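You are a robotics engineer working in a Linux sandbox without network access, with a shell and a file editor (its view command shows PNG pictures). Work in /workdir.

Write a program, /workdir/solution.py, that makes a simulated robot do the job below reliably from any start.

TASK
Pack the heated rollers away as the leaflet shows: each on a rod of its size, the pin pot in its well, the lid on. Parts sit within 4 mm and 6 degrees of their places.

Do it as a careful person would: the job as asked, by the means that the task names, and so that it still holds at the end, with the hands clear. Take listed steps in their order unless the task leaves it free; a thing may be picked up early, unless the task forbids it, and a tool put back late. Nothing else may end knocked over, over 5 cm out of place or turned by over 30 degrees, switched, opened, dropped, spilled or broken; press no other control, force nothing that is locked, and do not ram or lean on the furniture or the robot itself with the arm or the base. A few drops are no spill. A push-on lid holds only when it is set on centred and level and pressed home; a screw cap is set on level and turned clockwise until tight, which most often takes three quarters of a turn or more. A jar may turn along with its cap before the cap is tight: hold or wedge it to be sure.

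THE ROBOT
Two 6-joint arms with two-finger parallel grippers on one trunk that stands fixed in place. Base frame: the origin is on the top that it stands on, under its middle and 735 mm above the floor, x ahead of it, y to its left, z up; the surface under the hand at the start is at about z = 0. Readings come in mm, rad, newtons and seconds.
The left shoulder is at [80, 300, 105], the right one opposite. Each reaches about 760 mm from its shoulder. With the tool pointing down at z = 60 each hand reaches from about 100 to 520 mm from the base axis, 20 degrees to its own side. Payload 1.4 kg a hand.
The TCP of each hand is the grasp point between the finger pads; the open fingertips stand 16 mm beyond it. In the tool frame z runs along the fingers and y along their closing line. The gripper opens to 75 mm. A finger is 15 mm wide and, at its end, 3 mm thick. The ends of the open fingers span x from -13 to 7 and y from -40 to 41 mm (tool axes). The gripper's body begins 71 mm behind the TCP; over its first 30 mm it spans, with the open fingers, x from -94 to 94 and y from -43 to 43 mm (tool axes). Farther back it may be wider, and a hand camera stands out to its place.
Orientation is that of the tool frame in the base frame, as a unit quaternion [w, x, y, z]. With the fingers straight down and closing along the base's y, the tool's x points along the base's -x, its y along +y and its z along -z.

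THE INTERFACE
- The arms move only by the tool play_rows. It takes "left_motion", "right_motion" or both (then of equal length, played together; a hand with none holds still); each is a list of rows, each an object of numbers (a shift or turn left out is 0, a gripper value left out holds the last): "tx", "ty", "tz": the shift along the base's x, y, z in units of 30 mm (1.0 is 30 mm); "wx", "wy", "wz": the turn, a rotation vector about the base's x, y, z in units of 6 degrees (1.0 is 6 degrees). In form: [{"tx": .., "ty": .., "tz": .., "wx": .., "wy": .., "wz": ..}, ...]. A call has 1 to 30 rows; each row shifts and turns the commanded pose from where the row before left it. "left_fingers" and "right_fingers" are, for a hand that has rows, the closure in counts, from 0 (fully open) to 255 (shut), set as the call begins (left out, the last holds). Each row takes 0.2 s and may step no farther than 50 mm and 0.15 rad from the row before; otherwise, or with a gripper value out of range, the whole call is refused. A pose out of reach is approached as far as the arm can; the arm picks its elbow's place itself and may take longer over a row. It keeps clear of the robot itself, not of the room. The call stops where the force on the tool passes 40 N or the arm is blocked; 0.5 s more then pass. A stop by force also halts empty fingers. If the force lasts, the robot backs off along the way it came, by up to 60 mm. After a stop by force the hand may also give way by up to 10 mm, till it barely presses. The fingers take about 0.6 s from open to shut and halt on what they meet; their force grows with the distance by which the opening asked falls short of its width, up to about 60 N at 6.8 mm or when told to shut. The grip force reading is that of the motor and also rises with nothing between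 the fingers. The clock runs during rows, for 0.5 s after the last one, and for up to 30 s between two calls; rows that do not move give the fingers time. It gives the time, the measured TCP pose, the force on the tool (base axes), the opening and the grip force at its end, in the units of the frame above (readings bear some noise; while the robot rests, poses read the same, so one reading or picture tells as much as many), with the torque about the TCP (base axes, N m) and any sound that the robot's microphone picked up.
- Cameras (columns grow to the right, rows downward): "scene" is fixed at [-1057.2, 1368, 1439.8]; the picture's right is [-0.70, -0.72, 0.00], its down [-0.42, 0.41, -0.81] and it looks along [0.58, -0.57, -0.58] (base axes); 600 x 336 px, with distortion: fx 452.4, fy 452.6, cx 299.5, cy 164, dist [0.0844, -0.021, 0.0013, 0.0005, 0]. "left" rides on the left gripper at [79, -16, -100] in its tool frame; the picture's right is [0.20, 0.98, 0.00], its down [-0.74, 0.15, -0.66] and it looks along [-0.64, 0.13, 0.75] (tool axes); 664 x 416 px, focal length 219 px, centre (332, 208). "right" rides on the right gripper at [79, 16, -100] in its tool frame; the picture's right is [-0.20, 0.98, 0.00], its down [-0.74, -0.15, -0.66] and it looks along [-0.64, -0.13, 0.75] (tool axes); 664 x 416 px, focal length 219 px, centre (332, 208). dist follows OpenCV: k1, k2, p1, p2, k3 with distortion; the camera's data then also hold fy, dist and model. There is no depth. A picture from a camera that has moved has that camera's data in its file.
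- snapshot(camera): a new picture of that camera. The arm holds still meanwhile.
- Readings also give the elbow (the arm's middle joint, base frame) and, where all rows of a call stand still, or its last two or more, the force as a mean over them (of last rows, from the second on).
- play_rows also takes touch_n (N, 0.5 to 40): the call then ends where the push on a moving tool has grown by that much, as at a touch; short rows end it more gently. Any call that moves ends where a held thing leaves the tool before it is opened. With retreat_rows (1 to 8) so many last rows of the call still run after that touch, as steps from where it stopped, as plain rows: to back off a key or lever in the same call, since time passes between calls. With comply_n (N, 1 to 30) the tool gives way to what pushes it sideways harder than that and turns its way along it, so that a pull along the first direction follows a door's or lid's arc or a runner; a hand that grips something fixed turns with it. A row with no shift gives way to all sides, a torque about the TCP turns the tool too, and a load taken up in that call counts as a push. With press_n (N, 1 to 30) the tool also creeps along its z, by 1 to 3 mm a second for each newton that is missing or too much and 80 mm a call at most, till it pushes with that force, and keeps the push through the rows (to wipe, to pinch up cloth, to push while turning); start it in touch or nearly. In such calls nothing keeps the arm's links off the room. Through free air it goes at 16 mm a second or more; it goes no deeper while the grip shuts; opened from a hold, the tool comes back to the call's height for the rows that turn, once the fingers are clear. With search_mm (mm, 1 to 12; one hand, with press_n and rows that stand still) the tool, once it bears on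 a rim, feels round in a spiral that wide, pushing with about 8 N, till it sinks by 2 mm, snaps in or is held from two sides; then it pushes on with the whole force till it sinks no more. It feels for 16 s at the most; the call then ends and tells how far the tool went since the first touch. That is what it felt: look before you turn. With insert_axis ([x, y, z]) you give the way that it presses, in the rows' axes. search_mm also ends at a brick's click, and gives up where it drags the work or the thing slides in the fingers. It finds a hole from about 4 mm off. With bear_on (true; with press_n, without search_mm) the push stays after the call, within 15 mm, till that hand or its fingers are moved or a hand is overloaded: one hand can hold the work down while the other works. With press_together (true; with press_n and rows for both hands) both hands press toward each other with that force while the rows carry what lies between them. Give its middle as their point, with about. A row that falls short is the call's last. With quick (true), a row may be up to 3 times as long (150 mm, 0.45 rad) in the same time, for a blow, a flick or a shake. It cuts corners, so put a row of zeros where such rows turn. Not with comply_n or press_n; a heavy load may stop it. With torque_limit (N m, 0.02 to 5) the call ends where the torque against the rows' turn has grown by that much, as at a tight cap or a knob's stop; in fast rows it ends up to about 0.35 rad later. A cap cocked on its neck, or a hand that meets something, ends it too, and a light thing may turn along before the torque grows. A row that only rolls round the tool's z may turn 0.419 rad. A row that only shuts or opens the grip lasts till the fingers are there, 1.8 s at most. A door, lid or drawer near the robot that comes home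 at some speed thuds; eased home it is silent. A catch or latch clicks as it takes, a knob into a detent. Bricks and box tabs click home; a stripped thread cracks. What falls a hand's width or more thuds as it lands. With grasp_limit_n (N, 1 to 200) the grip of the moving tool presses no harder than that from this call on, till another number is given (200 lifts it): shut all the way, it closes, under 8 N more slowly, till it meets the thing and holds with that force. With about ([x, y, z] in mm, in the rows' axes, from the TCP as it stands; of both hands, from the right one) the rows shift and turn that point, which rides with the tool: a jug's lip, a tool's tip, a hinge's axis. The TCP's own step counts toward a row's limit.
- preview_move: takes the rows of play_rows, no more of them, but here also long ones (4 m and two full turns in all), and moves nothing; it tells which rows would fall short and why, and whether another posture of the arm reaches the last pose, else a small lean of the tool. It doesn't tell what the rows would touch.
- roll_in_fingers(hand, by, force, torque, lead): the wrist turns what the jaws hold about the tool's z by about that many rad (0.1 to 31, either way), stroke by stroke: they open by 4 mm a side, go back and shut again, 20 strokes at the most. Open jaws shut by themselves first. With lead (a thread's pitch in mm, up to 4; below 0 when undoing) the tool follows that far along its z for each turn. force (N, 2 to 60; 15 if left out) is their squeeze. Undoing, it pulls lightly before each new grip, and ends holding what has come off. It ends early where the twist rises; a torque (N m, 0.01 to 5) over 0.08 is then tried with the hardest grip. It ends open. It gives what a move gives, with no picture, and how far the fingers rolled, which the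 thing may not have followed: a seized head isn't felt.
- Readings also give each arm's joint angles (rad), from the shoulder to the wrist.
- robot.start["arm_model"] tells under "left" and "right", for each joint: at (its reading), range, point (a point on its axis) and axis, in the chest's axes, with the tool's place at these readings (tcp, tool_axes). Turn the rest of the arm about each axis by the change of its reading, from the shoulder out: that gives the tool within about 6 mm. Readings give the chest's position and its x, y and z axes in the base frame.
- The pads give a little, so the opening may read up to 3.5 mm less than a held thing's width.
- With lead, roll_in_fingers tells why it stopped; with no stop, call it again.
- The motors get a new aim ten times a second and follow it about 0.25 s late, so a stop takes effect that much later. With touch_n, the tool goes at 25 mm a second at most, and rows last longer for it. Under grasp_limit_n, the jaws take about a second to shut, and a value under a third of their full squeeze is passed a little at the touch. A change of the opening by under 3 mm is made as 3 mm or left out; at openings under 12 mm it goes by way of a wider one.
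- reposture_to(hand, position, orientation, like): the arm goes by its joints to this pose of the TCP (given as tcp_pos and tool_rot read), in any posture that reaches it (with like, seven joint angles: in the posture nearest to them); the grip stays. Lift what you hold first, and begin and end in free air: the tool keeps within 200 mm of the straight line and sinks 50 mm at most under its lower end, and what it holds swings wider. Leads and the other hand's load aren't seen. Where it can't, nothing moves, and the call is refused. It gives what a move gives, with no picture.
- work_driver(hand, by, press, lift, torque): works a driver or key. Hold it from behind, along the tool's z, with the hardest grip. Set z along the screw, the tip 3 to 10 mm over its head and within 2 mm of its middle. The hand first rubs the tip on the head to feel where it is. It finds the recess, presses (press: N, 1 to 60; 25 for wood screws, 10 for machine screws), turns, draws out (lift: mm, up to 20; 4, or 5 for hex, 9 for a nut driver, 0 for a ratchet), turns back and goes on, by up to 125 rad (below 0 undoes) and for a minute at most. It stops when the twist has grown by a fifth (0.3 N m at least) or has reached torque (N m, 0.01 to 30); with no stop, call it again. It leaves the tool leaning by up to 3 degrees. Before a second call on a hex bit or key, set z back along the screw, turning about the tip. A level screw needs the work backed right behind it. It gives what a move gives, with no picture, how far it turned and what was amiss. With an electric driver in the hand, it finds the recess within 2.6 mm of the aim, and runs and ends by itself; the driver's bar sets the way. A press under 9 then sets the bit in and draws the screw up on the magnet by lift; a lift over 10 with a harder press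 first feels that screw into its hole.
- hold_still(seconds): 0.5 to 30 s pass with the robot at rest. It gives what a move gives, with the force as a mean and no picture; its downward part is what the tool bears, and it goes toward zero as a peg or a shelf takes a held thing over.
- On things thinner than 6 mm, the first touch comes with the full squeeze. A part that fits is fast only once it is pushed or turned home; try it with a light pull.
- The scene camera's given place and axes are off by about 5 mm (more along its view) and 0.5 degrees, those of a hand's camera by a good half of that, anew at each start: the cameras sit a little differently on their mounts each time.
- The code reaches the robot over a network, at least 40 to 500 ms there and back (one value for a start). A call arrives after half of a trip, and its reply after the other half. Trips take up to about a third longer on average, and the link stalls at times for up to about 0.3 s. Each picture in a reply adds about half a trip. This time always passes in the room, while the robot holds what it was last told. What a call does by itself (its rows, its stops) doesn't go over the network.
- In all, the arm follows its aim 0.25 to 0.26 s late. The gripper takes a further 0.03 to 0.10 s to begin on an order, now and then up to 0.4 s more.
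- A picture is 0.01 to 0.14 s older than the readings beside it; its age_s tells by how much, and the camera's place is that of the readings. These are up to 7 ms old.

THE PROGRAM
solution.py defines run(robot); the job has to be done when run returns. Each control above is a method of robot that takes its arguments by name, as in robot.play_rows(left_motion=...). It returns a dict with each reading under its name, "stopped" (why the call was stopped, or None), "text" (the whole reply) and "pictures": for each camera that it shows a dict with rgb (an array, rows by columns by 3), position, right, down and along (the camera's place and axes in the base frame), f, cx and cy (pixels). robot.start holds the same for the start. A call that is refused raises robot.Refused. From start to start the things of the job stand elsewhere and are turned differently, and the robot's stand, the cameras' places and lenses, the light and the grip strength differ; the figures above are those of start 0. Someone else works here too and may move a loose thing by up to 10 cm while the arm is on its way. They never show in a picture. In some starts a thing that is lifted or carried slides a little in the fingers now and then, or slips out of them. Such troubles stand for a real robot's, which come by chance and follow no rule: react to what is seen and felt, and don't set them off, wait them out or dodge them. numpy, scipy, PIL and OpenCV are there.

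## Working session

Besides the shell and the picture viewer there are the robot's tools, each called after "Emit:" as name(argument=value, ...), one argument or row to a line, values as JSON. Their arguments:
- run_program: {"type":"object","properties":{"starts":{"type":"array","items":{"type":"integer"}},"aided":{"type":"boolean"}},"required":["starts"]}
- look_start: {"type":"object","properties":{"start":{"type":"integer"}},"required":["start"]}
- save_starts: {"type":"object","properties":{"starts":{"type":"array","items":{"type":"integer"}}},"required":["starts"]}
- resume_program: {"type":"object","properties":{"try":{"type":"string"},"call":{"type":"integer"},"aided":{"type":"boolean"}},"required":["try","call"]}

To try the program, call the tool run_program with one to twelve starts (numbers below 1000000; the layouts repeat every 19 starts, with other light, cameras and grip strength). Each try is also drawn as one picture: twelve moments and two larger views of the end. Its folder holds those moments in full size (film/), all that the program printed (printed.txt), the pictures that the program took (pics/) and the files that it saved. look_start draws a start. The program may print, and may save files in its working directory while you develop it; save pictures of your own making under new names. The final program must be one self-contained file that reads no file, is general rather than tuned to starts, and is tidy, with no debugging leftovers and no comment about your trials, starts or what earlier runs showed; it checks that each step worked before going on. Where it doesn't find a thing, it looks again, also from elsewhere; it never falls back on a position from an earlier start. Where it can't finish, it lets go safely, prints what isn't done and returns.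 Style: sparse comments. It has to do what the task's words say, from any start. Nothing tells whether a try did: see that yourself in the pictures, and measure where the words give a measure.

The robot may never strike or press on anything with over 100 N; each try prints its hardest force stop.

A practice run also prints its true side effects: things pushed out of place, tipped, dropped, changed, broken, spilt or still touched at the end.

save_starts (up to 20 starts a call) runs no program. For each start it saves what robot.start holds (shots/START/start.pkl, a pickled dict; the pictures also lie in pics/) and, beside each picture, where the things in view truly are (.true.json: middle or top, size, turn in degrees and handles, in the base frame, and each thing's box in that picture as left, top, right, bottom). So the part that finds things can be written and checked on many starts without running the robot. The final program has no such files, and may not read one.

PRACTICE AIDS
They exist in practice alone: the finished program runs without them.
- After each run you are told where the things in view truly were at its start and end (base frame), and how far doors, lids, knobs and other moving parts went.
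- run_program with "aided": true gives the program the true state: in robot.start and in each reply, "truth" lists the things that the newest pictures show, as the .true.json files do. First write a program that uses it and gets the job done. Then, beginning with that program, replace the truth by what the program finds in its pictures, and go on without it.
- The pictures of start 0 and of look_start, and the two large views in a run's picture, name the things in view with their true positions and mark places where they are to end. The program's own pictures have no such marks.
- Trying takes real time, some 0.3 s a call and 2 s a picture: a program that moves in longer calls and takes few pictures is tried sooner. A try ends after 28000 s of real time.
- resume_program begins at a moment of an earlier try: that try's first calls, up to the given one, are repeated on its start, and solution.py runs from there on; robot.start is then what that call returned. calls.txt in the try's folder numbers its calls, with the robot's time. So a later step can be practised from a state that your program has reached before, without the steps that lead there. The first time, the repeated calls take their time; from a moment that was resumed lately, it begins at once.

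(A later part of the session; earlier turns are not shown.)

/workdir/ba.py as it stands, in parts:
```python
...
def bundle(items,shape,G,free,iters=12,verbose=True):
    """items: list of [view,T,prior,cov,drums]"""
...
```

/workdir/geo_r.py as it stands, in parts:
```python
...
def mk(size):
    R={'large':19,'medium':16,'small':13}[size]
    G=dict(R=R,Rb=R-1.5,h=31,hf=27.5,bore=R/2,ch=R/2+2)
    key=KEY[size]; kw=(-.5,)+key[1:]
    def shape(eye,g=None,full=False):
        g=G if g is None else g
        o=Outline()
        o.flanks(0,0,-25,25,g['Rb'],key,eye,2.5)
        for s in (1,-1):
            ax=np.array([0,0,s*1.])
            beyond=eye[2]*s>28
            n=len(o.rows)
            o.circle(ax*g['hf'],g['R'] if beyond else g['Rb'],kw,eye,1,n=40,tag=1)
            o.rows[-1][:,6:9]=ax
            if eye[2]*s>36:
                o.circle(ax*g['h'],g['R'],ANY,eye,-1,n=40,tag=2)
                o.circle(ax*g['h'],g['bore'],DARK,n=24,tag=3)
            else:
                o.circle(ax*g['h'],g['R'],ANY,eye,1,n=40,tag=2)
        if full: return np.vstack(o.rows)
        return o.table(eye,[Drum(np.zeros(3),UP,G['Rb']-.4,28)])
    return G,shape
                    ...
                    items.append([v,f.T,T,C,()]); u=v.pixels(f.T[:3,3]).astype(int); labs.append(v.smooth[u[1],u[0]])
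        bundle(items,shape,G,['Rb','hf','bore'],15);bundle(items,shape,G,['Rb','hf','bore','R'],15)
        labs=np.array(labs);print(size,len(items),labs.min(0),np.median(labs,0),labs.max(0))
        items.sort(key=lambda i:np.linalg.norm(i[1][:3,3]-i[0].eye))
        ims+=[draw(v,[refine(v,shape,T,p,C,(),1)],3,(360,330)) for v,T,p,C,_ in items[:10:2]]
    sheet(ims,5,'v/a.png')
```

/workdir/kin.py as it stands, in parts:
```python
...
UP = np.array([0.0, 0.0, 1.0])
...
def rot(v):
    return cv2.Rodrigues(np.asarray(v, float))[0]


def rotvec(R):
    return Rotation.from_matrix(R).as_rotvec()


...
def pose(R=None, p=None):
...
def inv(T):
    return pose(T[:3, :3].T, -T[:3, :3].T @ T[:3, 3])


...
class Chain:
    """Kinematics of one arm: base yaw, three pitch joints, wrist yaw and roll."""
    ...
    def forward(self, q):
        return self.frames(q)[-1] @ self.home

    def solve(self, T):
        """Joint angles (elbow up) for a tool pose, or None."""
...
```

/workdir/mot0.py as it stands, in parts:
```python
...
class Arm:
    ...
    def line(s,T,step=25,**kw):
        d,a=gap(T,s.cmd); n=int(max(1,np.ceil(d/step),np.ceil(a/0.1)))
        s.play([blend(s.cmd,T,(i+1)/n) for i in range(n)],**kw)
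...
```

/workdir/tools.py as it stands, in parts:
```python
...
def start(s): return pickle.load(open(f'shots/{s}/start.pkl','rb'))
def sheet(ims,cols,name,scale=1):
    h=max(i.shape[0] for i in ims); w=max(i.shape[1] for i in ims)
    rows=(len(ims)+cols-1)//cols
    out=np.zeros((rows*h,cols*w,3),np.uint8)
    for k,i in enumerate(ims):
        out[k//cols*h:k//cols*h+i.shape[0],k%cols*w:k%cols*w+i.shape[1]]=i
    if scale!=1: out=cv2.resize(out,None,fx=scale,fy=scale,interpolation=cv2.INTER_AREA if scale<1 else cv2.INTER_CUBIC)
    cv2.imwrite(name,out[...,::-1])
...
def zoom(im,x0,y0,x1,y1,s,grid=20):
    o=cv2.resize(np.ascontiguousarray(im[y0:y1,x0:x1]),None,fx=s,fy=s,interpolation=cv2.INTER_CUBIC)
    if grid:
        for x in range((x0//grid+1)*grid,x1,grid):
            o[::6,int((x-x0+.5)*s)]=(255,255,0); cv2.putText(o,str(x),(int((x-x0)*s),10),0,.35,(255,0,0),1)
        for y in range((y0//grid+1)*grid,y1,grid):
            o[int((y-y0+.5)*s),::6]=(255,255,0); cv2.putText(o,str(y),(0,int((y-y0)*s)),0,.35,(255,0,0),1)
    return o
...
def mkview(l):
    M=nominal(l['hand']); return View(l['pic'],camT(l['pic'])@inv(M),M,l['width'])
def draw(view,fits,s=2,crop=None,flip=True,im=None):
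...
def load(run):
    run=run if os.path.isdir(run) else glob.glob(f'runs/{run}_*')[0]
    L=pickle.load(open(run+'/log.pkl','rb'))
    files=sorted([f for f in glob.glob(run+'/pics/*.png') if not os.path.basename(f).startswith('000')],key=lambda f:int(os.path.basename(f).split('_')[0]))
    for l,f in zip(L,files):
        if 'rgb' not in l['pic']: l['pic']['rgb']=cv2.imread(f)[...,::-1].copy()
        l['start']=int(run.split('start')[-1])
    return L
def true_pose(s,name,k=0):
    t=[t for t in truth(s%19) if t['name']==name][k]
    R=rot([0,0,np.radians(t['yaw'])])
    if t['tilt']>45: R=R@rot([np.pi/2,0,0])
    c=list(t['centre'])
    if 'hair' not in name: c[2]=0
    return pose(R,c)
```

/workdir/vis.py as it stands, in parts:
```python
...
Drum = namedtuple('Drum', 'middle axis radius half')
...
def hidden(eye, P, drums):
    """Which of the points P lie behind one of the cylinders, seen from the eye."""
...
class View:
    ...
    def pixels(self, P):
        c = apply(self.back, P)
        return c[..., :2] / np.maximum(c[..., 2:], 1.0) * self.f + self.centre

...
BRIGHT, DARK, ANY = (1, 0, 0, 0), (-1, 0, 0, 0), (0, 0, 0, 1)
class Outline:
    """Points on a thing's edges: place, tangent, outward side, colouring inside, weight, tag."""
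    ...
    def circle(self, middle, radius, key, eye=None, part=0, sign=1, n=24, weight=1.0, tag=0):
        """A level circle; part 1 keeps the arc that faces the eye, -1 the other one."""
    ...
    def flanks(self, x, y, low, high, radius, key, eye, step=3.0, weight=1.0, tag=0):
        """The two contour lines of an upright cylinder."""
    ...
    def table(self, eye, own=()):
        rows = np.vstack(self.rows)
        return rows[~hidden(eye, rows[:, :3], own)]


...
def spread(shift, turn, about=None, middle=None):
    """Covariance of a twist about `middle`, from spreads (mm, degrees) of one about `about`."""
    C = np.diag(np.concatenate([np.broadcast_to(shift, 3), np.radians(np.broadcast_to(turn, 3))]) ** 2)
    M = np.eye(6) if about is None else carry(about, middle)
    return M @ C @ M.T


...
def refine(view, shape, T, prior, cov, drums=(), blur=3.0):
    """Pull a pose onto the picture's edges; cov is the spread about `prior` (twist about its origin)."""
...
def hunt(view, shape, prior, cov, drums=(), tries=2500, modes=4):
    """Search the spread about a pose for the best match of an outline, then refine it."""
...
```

View /workdir/v/a.png

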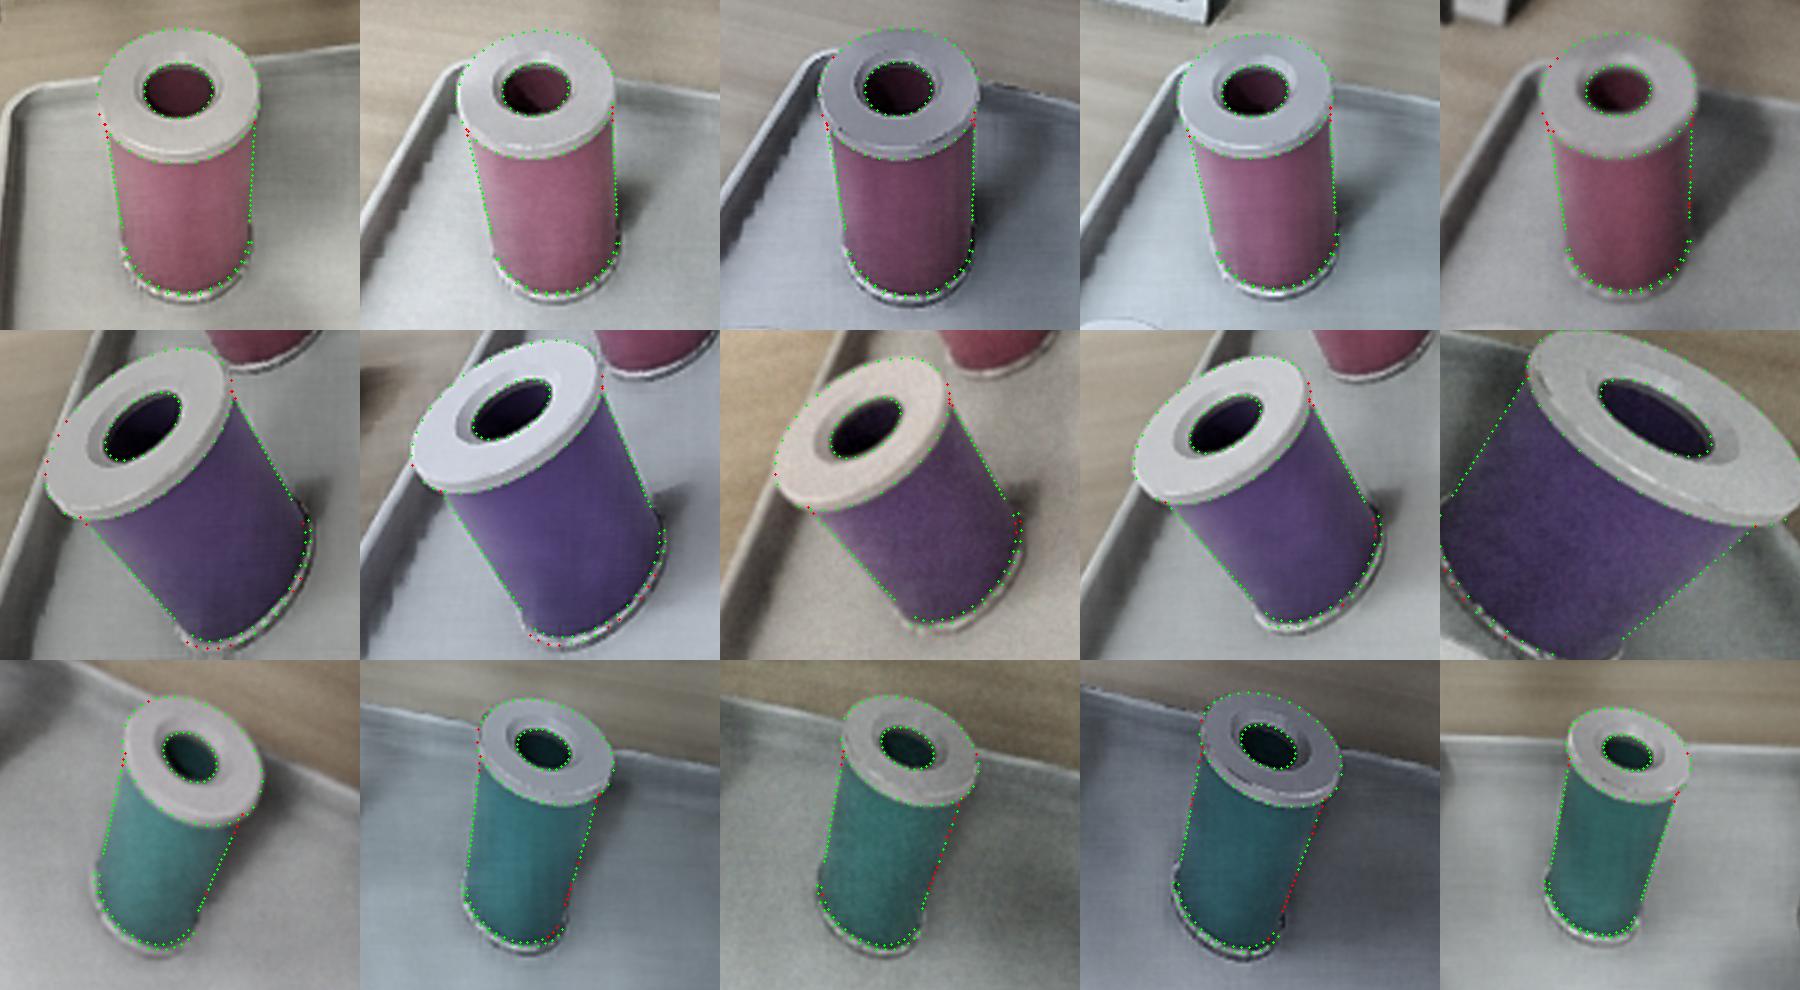

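```bash
cd /workdir; python3 - <<'E'
s=open('geo_r.py').read()
s=s.replace("G=dict(R=R,Rb=R-1.5,h=31,hf=27.5,bore=R/2,ch=R/2+2)","G=dict(R=R,Rb=R-1.2,h=31,hf=28,bore=R/2-1,ch=R/2+1,hb=28,hc=29,Rt=R-.5)")
s=s.replace("""                o.circle(ax*g['h'],g['R'],ANY,eye,-1,n=40,tag=2)
                o.circle(ax*g['h'],g['bore'],DARK,n=24,tag=3)
            else:
""","""                o.circle(ax*g['h'],g['Rt'],ANY,eye,-1,n=40,tag=2)
                o.circle(ax*g['hb'],g['bore'],DARK,eye,-1,n=24,tag=3)
                if eye[2]*s-31>np.hypot(eye[0],eye[1]): o.circle(ax*g['hc'],g['bore'],DARK,eye,1,n=24,tag=3)
                else: o.circle(ax*g['h'],g['ch'],DARK,eye,1,n=24,tag=3)
            elif eye[2]*s>-50:
""").replace("o.circle(ax*g['h'],g['R'],ANY,eye,1,n=40,tag=2)","o.circle(ax*g['h'],g['Rt'],ANY,eye,1,n=40,tag=2);o.rows[-1][:,6:9]=ax")
s=s.replace("return o.table(eye,[Drum(np.zeros(3),UP,G['Rb']-.4,28)])","r=np.vstack(o.rows); return r[(r[:,14]==3)|~hidden(eye,r[:,:3],[Drum(np.zeros(3),UP,G['Rb']-.4,28),Drum(UP*29.5,UP,G['R']-.6,1),Drum(-UP*29.5,UP,G['R']-.6,1)])]")
s=s.replace("bundle(items,shape,G,['Rb','hf','bore'],15);bundle(items,shape,G,['Rb','hf','bore','R'],15)","bundle(items,shape,G,['Rb','hf','bore','ch','hb','hc','Rt'],15)")
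s=s.replace("for v,T,p,C,_ in items[:10:2]]","for v,T,p,C,_ in items[3::3][:4]]").replace("sheet(ims,5","sheet(ims,6").replace("3,(360,330)","3,(300,270)")
s=s.replace(">210",">230")
open('geo_r.py','w').write(s)
E
python3 geo_r.py
python3 - <<'E'
from tools import *
logs=load('004')
for r in sorted(glob.glob('runs/005_*')): logs+=load(r)
ims=[]
for l in [l for l in logs if l['tag']=='tray'][7::3]:
    v=mkview(l);u=v.pixels(true_pose(l['start'],'hair pin pot')[:3,3]).astype(int)
    y=max(0,u[1]-50)
    ims.append(zoom(v.rgb,u[0]-50,y,u[0]+50,y+100,3,0)[::-1,::-1])
a=cv2.imread('v/a.png')[...,::-1]
sheet(ims[:12],6,'v/b.png');b=cv2.imread('v/b.png')[...,::-1]
cv2.imwrite('v/a.png',np.vstack([a,b])[...,::-1])
E
```

```text
{'R': 19.0, 'Rb': 17.76, 'h': 31.0, 'hf': 27.63, 'bore': 8.24, 'ch': 9.72, 'hb': 29.46, 'hc': 29.17, 'Rt': 19.13} rms 0.295
large 22 [31.957792  19.288652  -9.6572895] [41.375     25.616821  -4.3998165] [54.655186  31.273888   3.9539156]
{'R': 16.0, 'Rb': 14.71, 'h': 31.0, 'hf': 28.16, 'bore': 6.88, 'ch': 7.39, 'hb': 29.18, 'hc': 29.68, 'Rt': 16.03} rms 0.316
medium 30 [ 20.56734      0.54076844 -28.911686  ] [ 29.175674  16.83366  -23.137583] [84.961876 20.386328 -4.730082]
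{'R': 13.0, 'Rb': 11.34, 'h': 31.0, 'hf': 27.26, 'bore': 5.82, 'ch': 7.24, 'hb': 26.79, 'hc': 29.11, 'Rt': 12.01} rms 0.343
small 30 [ 30.566616 -24.21344  -12.05107 ] [ 45.585655 -17.907091  -7.507106] [ 62.83821   -11.262428   -0.5012234]
```

View /workdir/v/a.png

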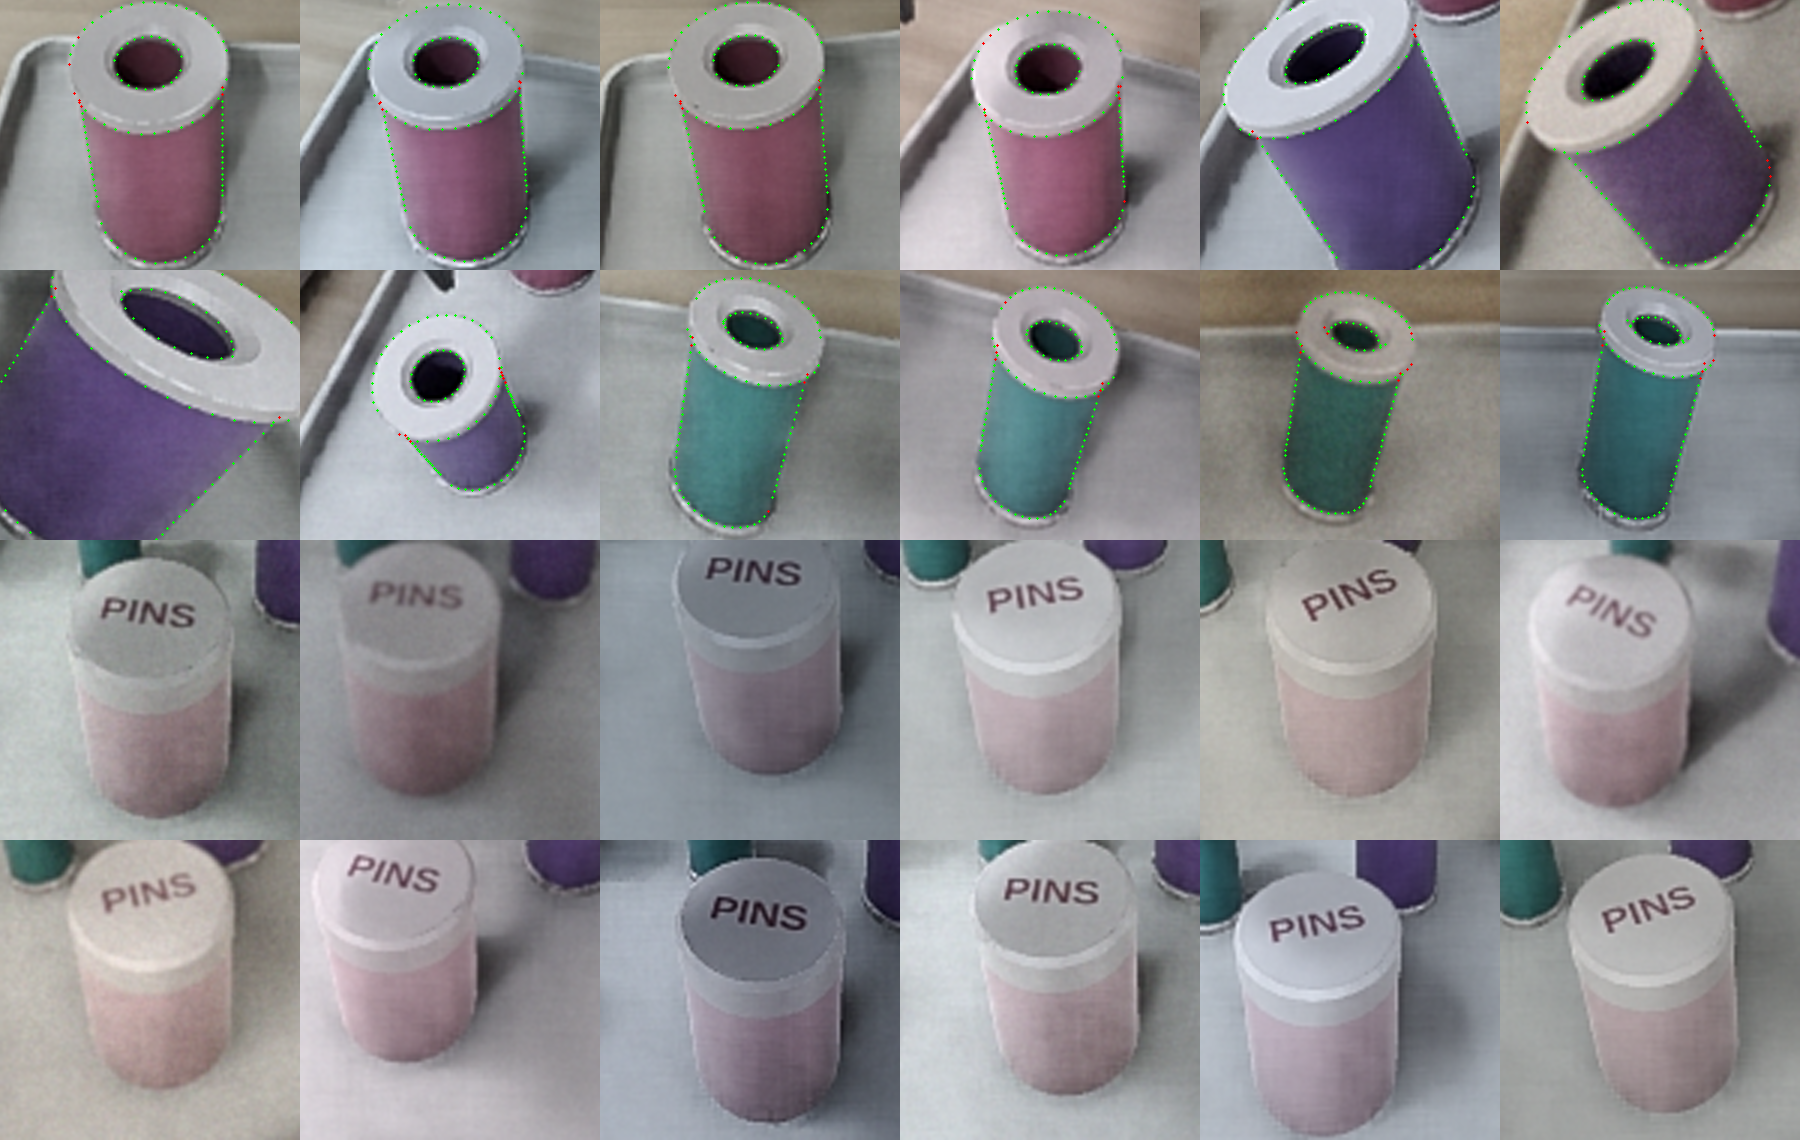

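```bash
cd /workdir; cat > geo_p.py <<'E'
from tools import *
from ba import *
logs=load('004')
for r in sorted(glob.glob('runs/005_*')): logs+=load(r)
def TP(l,name,k=0):
    t=[t for t in l['truth'] if t['name']==name]
    if not t: return None
    t=t[0];c=list(t['centre'])
    if 'hair' not in name:c[2]=0
    return pose(rot([0,0,np.radians(t['yaw'])]),c)
def study(name,tags,shape,G,free,far,thr,nshow,zoomf,size,sp=1):
    for rep in range(2):
        items=[]
        for l in logs:
            if l['tag'] not in tags: continue
            v=mkview(l);T=TP(l,name)
            if T is None or np.linalg.norm(T[:3,3]-v.eye)>far: continue
            C=spread(6,2.5,v.tool[:3,3],T[:3,3])+spread(sp,1)
            f=hunt(v,shape,T,C)
            if f.score>thr and f.traced.share>.5: items.append([v,f.T,T,C,()])
        bundle(items,shape,G,free,14)
    fs=[refine(v,shape,T,p,C,(),1) for v,T,p,C,_ in items]
    print(name,len(items),np.percentile([f.score for f in fs],[0,25,50,100]).round(2))
    k=np.linspace(0,len(items)-1,nshow).astype(int)
    return [draw(items[i][0],[fs[i]],zoomf,size) for i in k]
P=dict(R=20.5,Rb=19.8,Rb0=19.5,top=27,cap=16,bot=-27,Rt=19.8)
PINK=(0,1.8,-.4,0)
def pot(eye,g=None,full=False):
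    g=P if g is None else g;o=Outline()
    o.flanks(0,0,-23,13,g['Rb'],PINK,eye,2.5)
    o.flanks(0,0,17,25,g['R'],ANY,eye,2.5)
    o.circle(UP*g['cap'],g['R'],PINK,eye,1,n=40);o.rows[-1][:,6:9]=UP
    o.circle(UP*g['bot'],g['Rb0'],PINK,eye,1,n=40);o.rows[-1][:,6:9]=-UP
    o.circle(UP*g['top'],g['Rt'],ANY,eye,-1,n=40)
    return np.vstack(o.rows)
LD=dict(x=119,y=68,top=90,bot=0,hx=35,hy=7,ht=106,hb=90)
def box(o,eye,hx,hy,lo,hi,key,step,ref,inner=None,tag=0,inset=3):
    """contour of a box"""
    h=[hx,hy]
    face=lambda n:eye@n>ref[0]*abs(n[0])+ref[1]*abs(n[1])
    sides=[np.array(n,float) for n in ((1,0,0),(0,1,0),(-1,0,0),(0,-1,0))]
    for k,n in enumerate(sides):
        m=sides[(k+1)%4];c=n*h[k%2];e=m*(ref[(k+1)%2]-inset)
        if face(n): o.line(c-e+UP*lo,c+e+UP*lo,-UP,key,step,tag=tag)
        else: o.line(c-e+UP*hi,c+e+UP*hi,n,key,step,tag=tag)
        if inner is not None:
            z=hi if face(n) else lo
            o.line(c-e+UP*z,c+e+UP*z,n,inner,step*2,tag=tag+1)
        c=c+m*h[(k+1)%2]
        if face(n)!=face(m): o.line(c+UP*(ref[2]+inset),c+UP*(ref[3]-inset),n+m,key,step,tag=tag)
        elif inner is not None: o.line(c+UP*(ref[2]+inset),c+UP*(ref[3]-inset),n+m,inner,step*2,tag=tag+1)
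def lid(eye,g=None,full=False):
    g=LD if g is None else g;o=Outline()
    box(o,eye,g['x'],g['y'],g['bot'],g['top'],(-.2,1.2,-.8,0),4,(119,68,0,90),ANY)
    box(o,eye,g['hx'],g['hy'],g['hb'],g['ht'],(.7,-1,0,0),2,(35,7,90,106),tag=2,inset=2.5)
    return np.vstack(o.rows)
TR=dict(x=120,y=125,top=16,bot=0)
def tray(eye,g=None,full=False):
    g=TR if g is None else g;o=Outline()
    box(o,eye,g['x'],g['y'],g['bot'],g['top'],(.4,0,-1,0),6,(120,125,8,8),inset=12)
    r=np.vstack(o.rows);return r[np.abs(r[:,5])<.5]
if __name__=='__main__':
    a=study('hair pin pot',['tray'],pot,P,['Rb','Rb0','cap','Rt'],230,.4,6,3,(300,300))
    b=study('roller heater lid',['lid','survey'],lid,LD,['top','hx','hy','ht','hb'],380,.4,6,1.3,(600,440))
    c=study('roller tray',['tray','survey'],tray,TR,['top','bot'],380,.4,3,1,(600,400))
    sheet(a,6,'v/1.png');sheet(b,3,'v/2.png');sheet(c,3,'v/3.png')
    cv2.imwrite('v/a.png',np.vstack([cv2.imread(f'v/{i}.png') for i in (1,2,3)]))
    import geo_h
    G=geo_h.G;G.update({'px': 115.0, 'py': 64, 'pz': 42, 'lz': 36, 'x0': -82.3, 'x1': -25.3, 'x2': 26.7, 'ry': 31, 'r0': 7.9, 'r1': 6.4, 'r2': 4.9, 'top': 94.5, 'ch': 0, 'wx': 81, 'ro': 24.6, 'ri': 20.4, 'wz': 55.5})
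    study('roller heater',['heater','survey'],geo_h.shape,G,[k for k in G if k not in('px','pz')],400,.6,1,1,(600,400))
E
python3 geo_p.py
```

```text
{'R': 20.5, 'Rb': 20.22, 'Rb0': 19.82, 'top': 27.0, 'cap': 18.69, 'bot': -27.0, 'Rt': 20.14} rms 0.392
{'R': 20.5, 'Rb': 20.23, 'Rb0': 19.83, 'top': 27.0, 'cap': 18.66, 'bot': -27.0, 'Rt': 20.15} rms 0.391
hair pin pot 19 [0.53 0.57 0.6  0.66]
{'x': 119.0, 'y': 68.0, 'top': 83.89, 'bot': 0.0, 'hx': 34.21, 'hy': 7.25, 'ht': 107.6, 'hb': 86.63} rms 0.381
{'x': 119.0, 'y': 68.0, 'top': 83.38, 'bot': 0.0, 'hx': 34.27, 'hy': 7.25, 'ht': 107.2, 'hb': 86.18} rms 0.398
roller heater lid 41 [0.42 0.51 0.57 0.66]
{'x': 120.0, 'y': 125.0, 'top': 14.04, 'bot': 14.97} rms 0.248
{'x': 120.0, 'y': 125.0, 'top': 13.4, 'bot': 15.36} rms 0.253
roller tray 53 [0.55 0.67 0.74 0.9 ]
{'px': 115.0, 'py': 63.91, 'pz': 42.0, 'lz': 36.69, 'x0': -82.21, 'x1': -25.12, 'x2': 26.98, 'ry': 31.04, 'r0': 7.83, 'r1': 6.34, 'r2': 4.8, 'top': 94.7, 'ch': -0.21, 'wx': 81.03, 'ro': 24.86, 'ri': 20.28, 'wz': 55.75} rms 0.388
{'px': 115.0, 'py': 63.91, 'pz': 42.0, 'lz': 36.69, 'x0': -82.21, 'x1': -25.12, 'x2': 26.98, 'ry': 31.05, 'r0': 7.83, 'r1': 6.34, 'r2': 4.8, 'top': 94.7, 'ch': -0.21, 'wx': 81.03, 'ro': 24.86, 'ri': 20.28, 'wz': 55.75} rms 0.388
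roller heater 80 [0.7  0.78 0.82 0.88]
```

View /workdir/v/a.png

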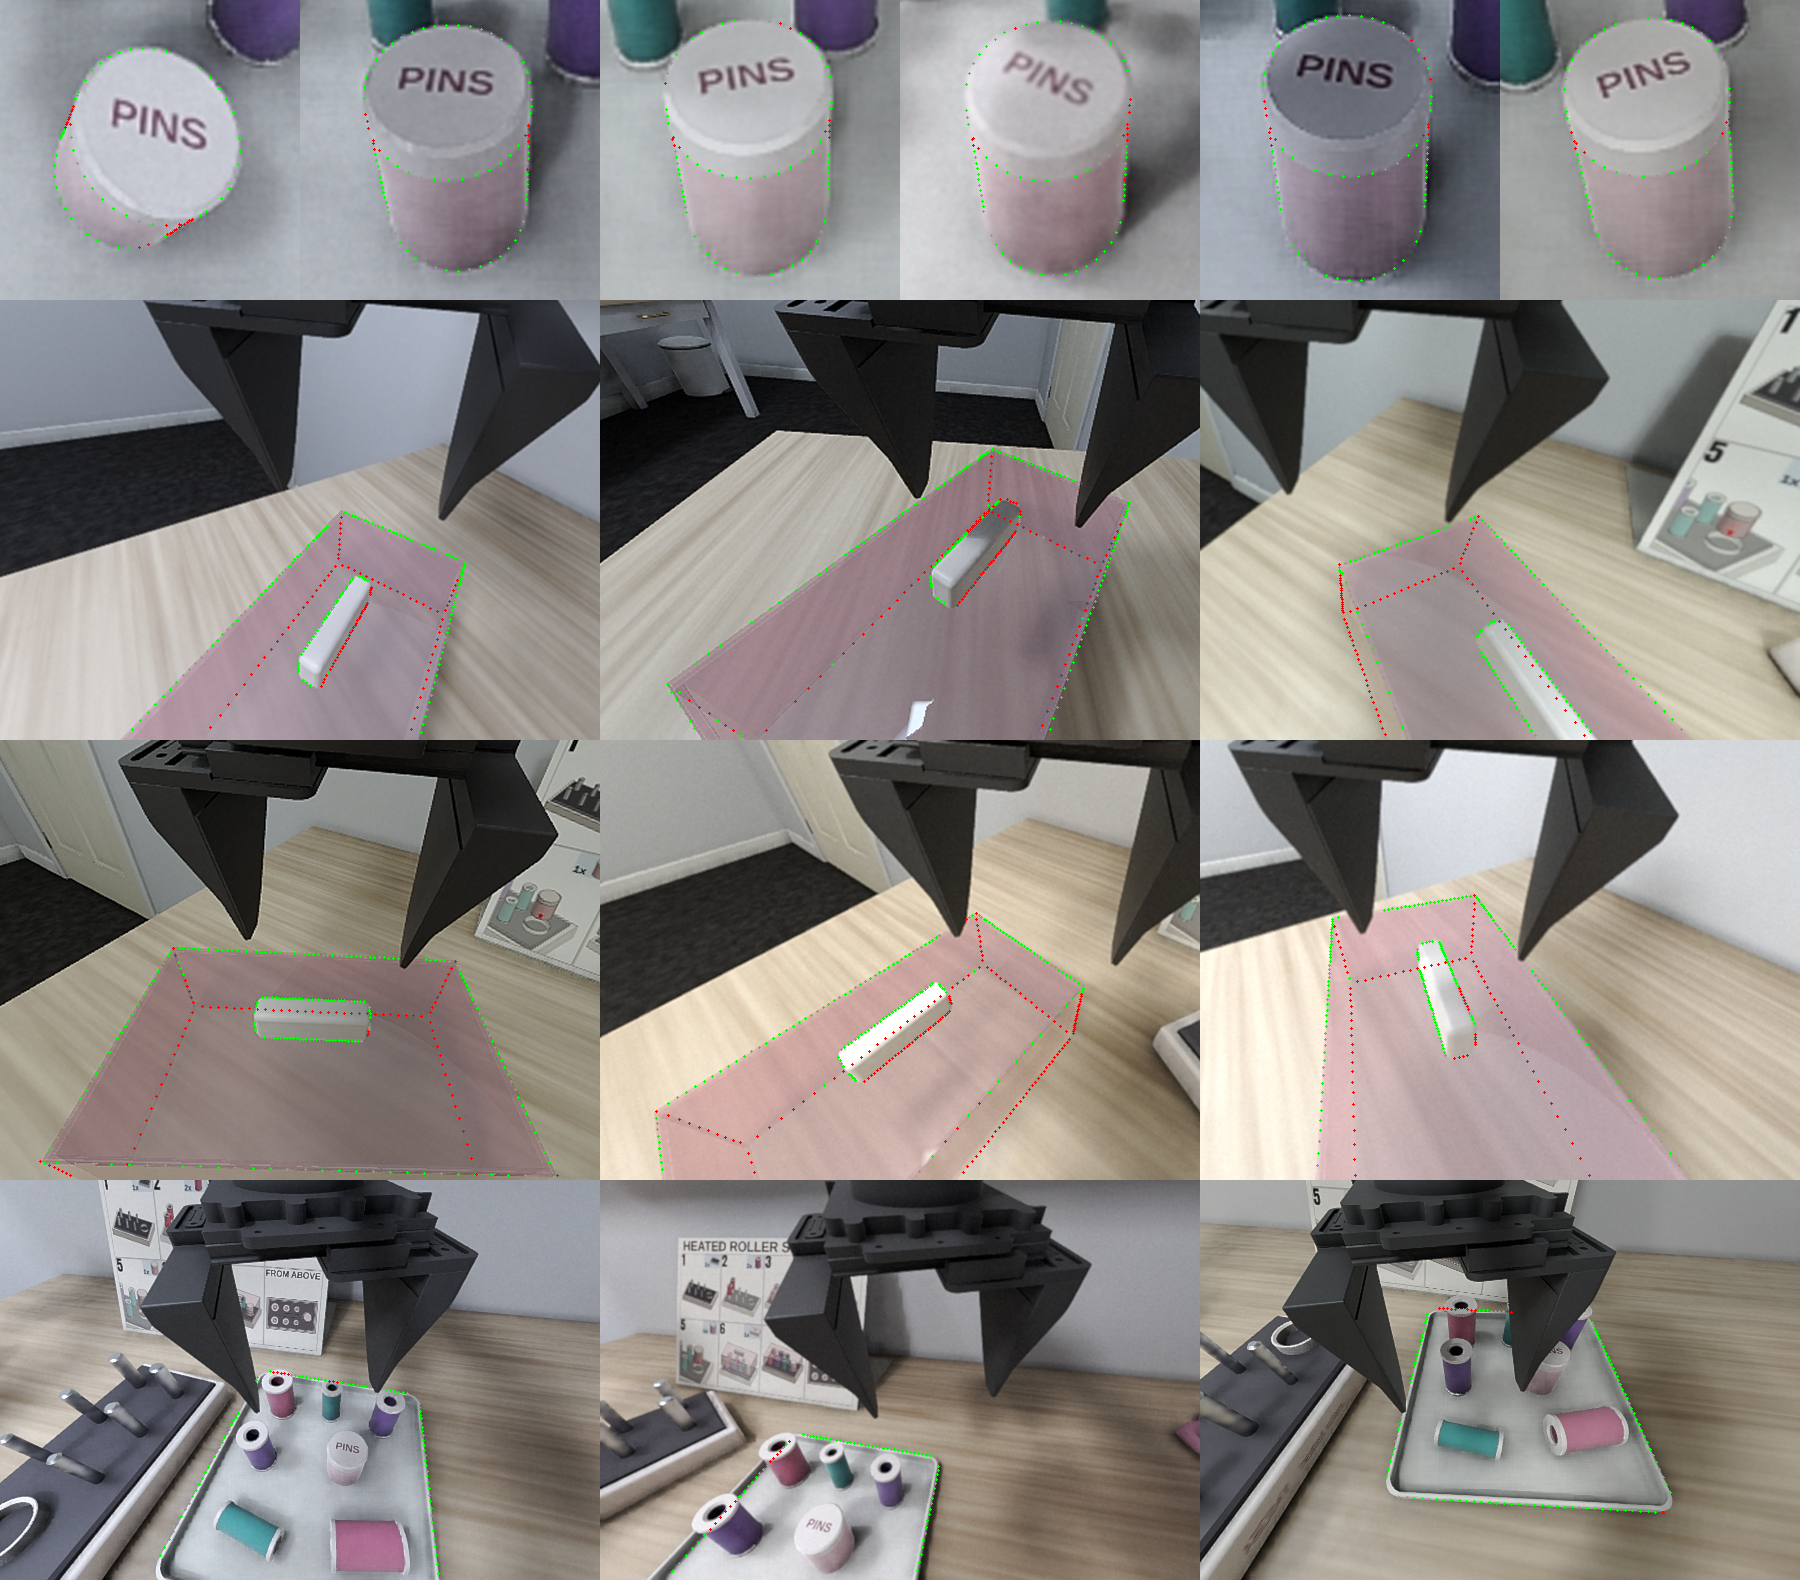

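```bash
cd /workdir; cat > kinerr.py <<'E'
from geo_p import *
import geo_h
from scipy.optimize import least_squares
G=geo_h.G;G.update({'px': 115.0, 'py': 64, 'pz': 42, 'lz': 36.5, 'x0': -82, 'x1': -25, 'x2': 27, 'ry': 31, 'r0': 7.85, 'r1': 6.35, 'r2': 4.85, 'top': 94.7, 'ch': -.2, 'wx': 81, 'ro': 24.85, 'ri': 20.3, 'wz': 55.7})
np.set_printoptions(suppress=True,linewidth=200)
for s in [4,0,1,2,5,7,9,10,11,13,16,17]:
    st=start(s);chest=pose(np.array(st['chest axes']).T,st['chest position'])
    for h in ['left','right']:
        c=Chain(st['arm_model'][h],chest);obs=[]
        for l in logs:
            if l['start']!=s or l['hand']!=h: continue
            v=mkview(l);H=TP(l,'roller heater')
            if H is None: continue
            f=hunt(v,geo_h.shape,H,spread(7,3,v.tool[:3,3],H[:3,3]))
            if f.score>.72 and f.mass>110:
                D_=H@inv(f.T);obs.append((c.solve(v.tool),v.tool,D_@v.tool))
        if not obs: continue
        E=np.array([np.r_[(B[:3,3]-A[:3,3]),np.degrees(A[:3,:3].T@rotvec(B[:3,:3]@A[:3,:3].T))] for q,A,B in obs])
        def res(x):
            r=[]
            for q,A,B in obs:
                T=c.forward(q+np.radians(x[:6]))@pose(None,x[6:9])
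                r.append(np.r_[B[:3,3]-T[:3,3],np.degrees(A[:3,:3].T@rotvec(B[:3,:3]@T[:3,:3].T))])
            return np.array(r)
        x=least_squares(lambda x:np.r_[(res(x)/[1.5,1.5,1.5,.4,.4,.4]).ravel(),x/2],np.zeros(9)).x
        print(s,h,len(obs),'mean',E.mean(0).round(1),'off',x.round(1),'res',np.sqrt((res(x)**2).mean(0)).round(1))
        if s==4:
            for (q,_,_),r in zip(obs,res(x)): print('    ',q.round(2),r.round(1))
E
python3 kinerr.py
```

```text
4 left 13 mean [-2.7  1.4 -4.4  0.9  1.4 -1. ] off [-0.5  0.2  0.9  0.4 -1.1  0.5 -0.7  0.3 -0.7] res [1.1 0.7 0.6 0.4 0.2 0.2]
     [0.86 0.28 1.11 1.4  1.56 0.  ] [-1.1  0.7 -0.7 -0.4  0.1  0.1]
     [0.77 0.32 1.3  1.43 1.57 0.  ] [-0.6 -0.5  0.7 -0.3  0.1  0.1]
     [0.7  0.4  1.15 1.34 1.57 0.  ] [-0.8 -0.5  0.5 -0.1  0.1  0.3]
     [0.91 0.24 1.46 1.44 1.57 0.  ] [ 1.9  0.4 -0.2 -0.2  0.2 -0.2]
     [0.87 0.41 1.21 1.36 1.62 0.32] [ 0.1 -0.4 -0.2 -0.2 -0.1  0.3]
     [ 0.85  0.59  0.97  1.42  1.49 -0.49] [ 0.3  2.   0.  -0.2  0.7  0.2]
     [1.04 0.35 1.4  1.4  1.57 0.46] [ 2.8  0.3 -1.1 -0.3  0.1 -0.2]
     [0.71 0.47 1.26 1.4  1.57 0.01] [ 1.7 -0.4  1.  -0.2 -0.2 -0.2]
     [ 0.21 -0.35  1.76  1.19  1.58  0.01] [-0.2 -0.6 -0.1  0.5 -0.2 -0. ]
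     [ 0.21 -0.35  1.76  1.19  1.58  0.01] [ 0.1 -0.3  0.1  0.5 -0.1 -0. ]
     [ 0.21 -0.35  1.76  1.19  1.58  0.01] [-0.2 -0.7 -0.3  0.5 -0.2 -0.1]
     [ 0.21 -0.35  1.76  1.2   1.58  0.01] [-0.3 -0.2 -0.4  0.4 -0.2 -0.2]
     [ 0.21 -0.35  1.76  1.19  1.58  0.01] [-0.5 -0.7 -0.4  0.6 -0.2 -0.1]
4 right 15 mean [-1.8 -6.2 -1.1 -0.3  2.9  1.9] off [-1.   2.2 -2.3  3.  -0.6  0.9  2.3  1.8 -4. ] res [1.7 2.4 1.5 0.3 0.3 0.3]
     [1.01 0.5  0.9  1.3  1.57 0.  ] [-1.8 -1.2  0.1  0.1  0.2 -0.2]
     [0.92 0.77 0.58 1.35 1.57 0.  ] [-0.2  0.9  2.2  0.1  0.2 -0.1]
     [1.13 0.51 1.08 1.3  1.56 0.  ] [-0.1 -4.3 -2.3  0.2  0.4 -0. ]
     [ 1.02  0.55  1.04  1.06  1.39 -0.33] [-2.  -2.9 -0.4  0.1  0.4 -0.3]
     [1.02 0.47 1.17 1.35 1.65 0.49] [-0.2 -3.  -1.7  0.   0.1 -0.1]
     [0.99 0.6  1.08 0.81 1.82 0.32] [-1.9 -0.4  0.  -0.6  0.3 -0.3]
     [ 1.23  0.62  0.98  1.23  1.4  -0.51] [ 1.  -5.4 -2.   0.2  0.7  0.1]
     [ 0.35 -0.13  1.67  1.18  1.57 -0.01] [ 2.2  1.7 -0.8 -0.5 -0.2 -0.2]
     [ 0.35 -0.14  1.67  1.18  1.57 -0.01] [ 1.6  1.9 -1.  -0.4 -0.3 -0.1]
     [ 0.35 -0.14  1.67  1.18  1.56 -0.01] [ 1.9  2.6 -1.  -0.5 -0.2 -0.3]
     [0.47 0.23 1.38 1.44 1.57 0.  ] [ 0.7  1.3  0.1  0.  -0.5  0.2]
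     [0.51 0.46 1.27 1.41 1.57 0.  ] [ 2.8  0.7  2.   0.2 -0.4  0.5]
     [0.58 0.43 1.48 1.49 1.57 0.  ] [ 3.1 -0.3 -0.2  0.4 -0.6  0.8]
     [0.53 0.31 1.56 0.93 1.56 0.01] [ 0.6  0.1  2.4  0.2 -0.   0.2]
     [0.37 0.04 1.87 0.96 1.57 0.  ] [ 1.8  0.5  1.4 -0.  -0.1 -0.2]
0 left 5 mean [-1.2 -0.9 -1.2  0.1 -0.3 -1.6] off [ 0.  -0.5  0.7 -0.4 -0.1  1.6 -0.3  0.5  0.7] res [0.3 0.7 0.2 0.2 0.2 0.1]
0 right 6 mean [-3.2  0.9  2.3  0.6 -0.6 -0.5] off [ 0.6  0.1 -0.5 -0.2  0.8  0.   3.7  1.3 -1.9] res [1.2 1.3 2.2 0.3 0.4 0.2]
1 left 4 mean [-4.5  0.6 -2.3  3.6  1.7 -3.3] off [-1.9  0.8 -0.1  1.6 -3.9  1.2 -1.6  0.2 -0.6] res [1.  0.8 0.3 0.2 0.2 0.1]
1 right 3 mean [ 1.8 -8.6  3.   2.3  0.7 -2.2] off [ 0.5  0.3 -0.9  1.4  2.5 -1.7  3.  -0.9 -1.6] res [1.8 0.7 2.5 0.2 0.3 0.1]
2 left 3 mean [-7.7  9.4  2.1  0.9  1.7 -2.5] off [-1.5 -0.5  0.   2.3 -1.2  1.1  0.8  0.8 -0.5] res [0.9 0.8 0.8 0.2 0.1 0. ]
2 right 5 mean [  0.7 -15.6  -0.3   0.9   4.4   1.4] off [-1.8  2.  -2.1  4.4  0.4 -0.3 -0.4 -0.7 -3.2] res [2.9 4.5 1.5 0.2 0.2 0.2]
5 left 5 mean [-0.7  9.3 -2.3 -0.6  3.5  0.4] off [-1.   1.5 -1.1  3.1  0.8 -1.5 -1.3 -0.3 -0.4] res [3.3 4.9 1.  0.2 0.3 0.1]
5 right 4 mean [-6.5 -0.8 -3.5 -1.2  0.4  2. ] off [-0.4 -0.1  0.6  0.  -1.3  1.7  3.5  0.5 -0.2] res [1.4 1.7 2.1 0.3 0.4 0.3]
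7 left 5 mean [-6.   4.6  0.3  0.5  1.  -1.2] off [-0.5  0.  -0.2  1.3 -0.4  0.6  2.7 -0.9 -0.8] res [1.9 0.9 1.  0.3 0.3 0.2]
7 right 6 mean [-7.1  0.7  6.   3.8 -2.5  2.1] off [ 2.1 -2.   0.9 -1.   4.4  4.   4.2  2.  -0.6] res [1.4 3.4 1.8 0.2 0.3 0.3]
9 left 4 mean [ 1.5 10.7 -6.4  1.   3.7  3.5] off [-1.2  1.9 -0.3  2.5 -0.5 -4.9 -0.3 -0.5 -2.4] res [0.7 1.6 0.9 0.2 0.3 0.1]
9 right 5 mean [-6.6 -1.9  4.2 -0.6 -1.2  4.4] off [-0.5 -1.7  0.7 -0.2 -0.6  3.9  2.2 -0.2 -0.6] res [1.2 1.6 1.4 0.1 0.4 0.1]
10 left 4 mean [-0.7 -4.5  3.1 -2.1 -2.5  3.6] off [ 2.2 -1.6  0.8 -2.1  2.4 -1.4  2.1 -1.5  0.5] res [0.6 0.7 1.1 0.2 0.1 0.1]
10 right 5 mean [-7.9 -4.2 -0.1 -1.5  1.2  2.3] off [-0.6  0.5 -0.5  1.3 -1.7  1.8  4.9 -0.9 -2.8] res [1.5 1.3 2.8 0.1 0.4 0.1]
11 left 4 mean [ 3.9  6.9 -2.4 -0.2  2.4  1.4] off [-0.9  1.3 -0.5  1.6  0.5 -2.4 -1.3 -0.5 -1.9] res [0.9 1.8 0.9 0.2 0.3 0.2]
11 right 5 mean [-2.  -4.3 -2.3  0.   1.8  0.1] off [-0.4  0.5  0.2  1.1 -0.1 -0.4 -0.1 -0.1 -1. ] res [1.3 1.2 1.  0.2 0.4 0.1]
13 left 4 mean [-0.1  6.5 -1.9 -0.3  2.5  3.2] off [-0.3  1.3 -1.2  2.3  0.6 -3.7 -0.6 -0.6 -1.2] res [0.8 1.1 0.8 0.1 0.1 0.1]
13 right 5 mean [ 0.6 -1.7 -4.2  2.6  2.1  4.5] off [ 0.   1.4 -0.4  1.2  2.5  4.6 -1.1  2.  -0.7] res [1.7 2.1 1.1 0.1 0.3 0.2]
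16 left 4 mean [-1.3  0.4 -0.7 -0.6 -0.9  0.3] off [ 0.5 -0.9  0.9 -1.   0.7  0.2  1.2  1.1  0.7] res [1.  1.2 0.5 0.3 0.1 0.2]
16 right 4 mean [-3.4 -5.4  5.   2.7  2.3 -2.5] off [ 0.6  0.2 -1.3  3.2  2.8 -1.8 -2.6  3.5 -0.7] res [1.3 2.  1.1 0.4 0.4 0.1]
17 left 4 mean [-3.9  2.4  1.9 -0.   0.9 -1.1] off [ 0.1  0.1 -0.4  1.1  0.3  1.1  0.6 -0.6 -1.2] res [0.6 0.6 0.7 0.1 0.2 0. ]
17 right 4 mean [-2.7 -7.6 -0.8  0.3  2.1  3.9] off [-1.6  0.5  0.   1.7 -0.1  2.4  1.3  1.1 -2.5] res [2.1 1.9 1.7 0.3 0.6 0.2]
```

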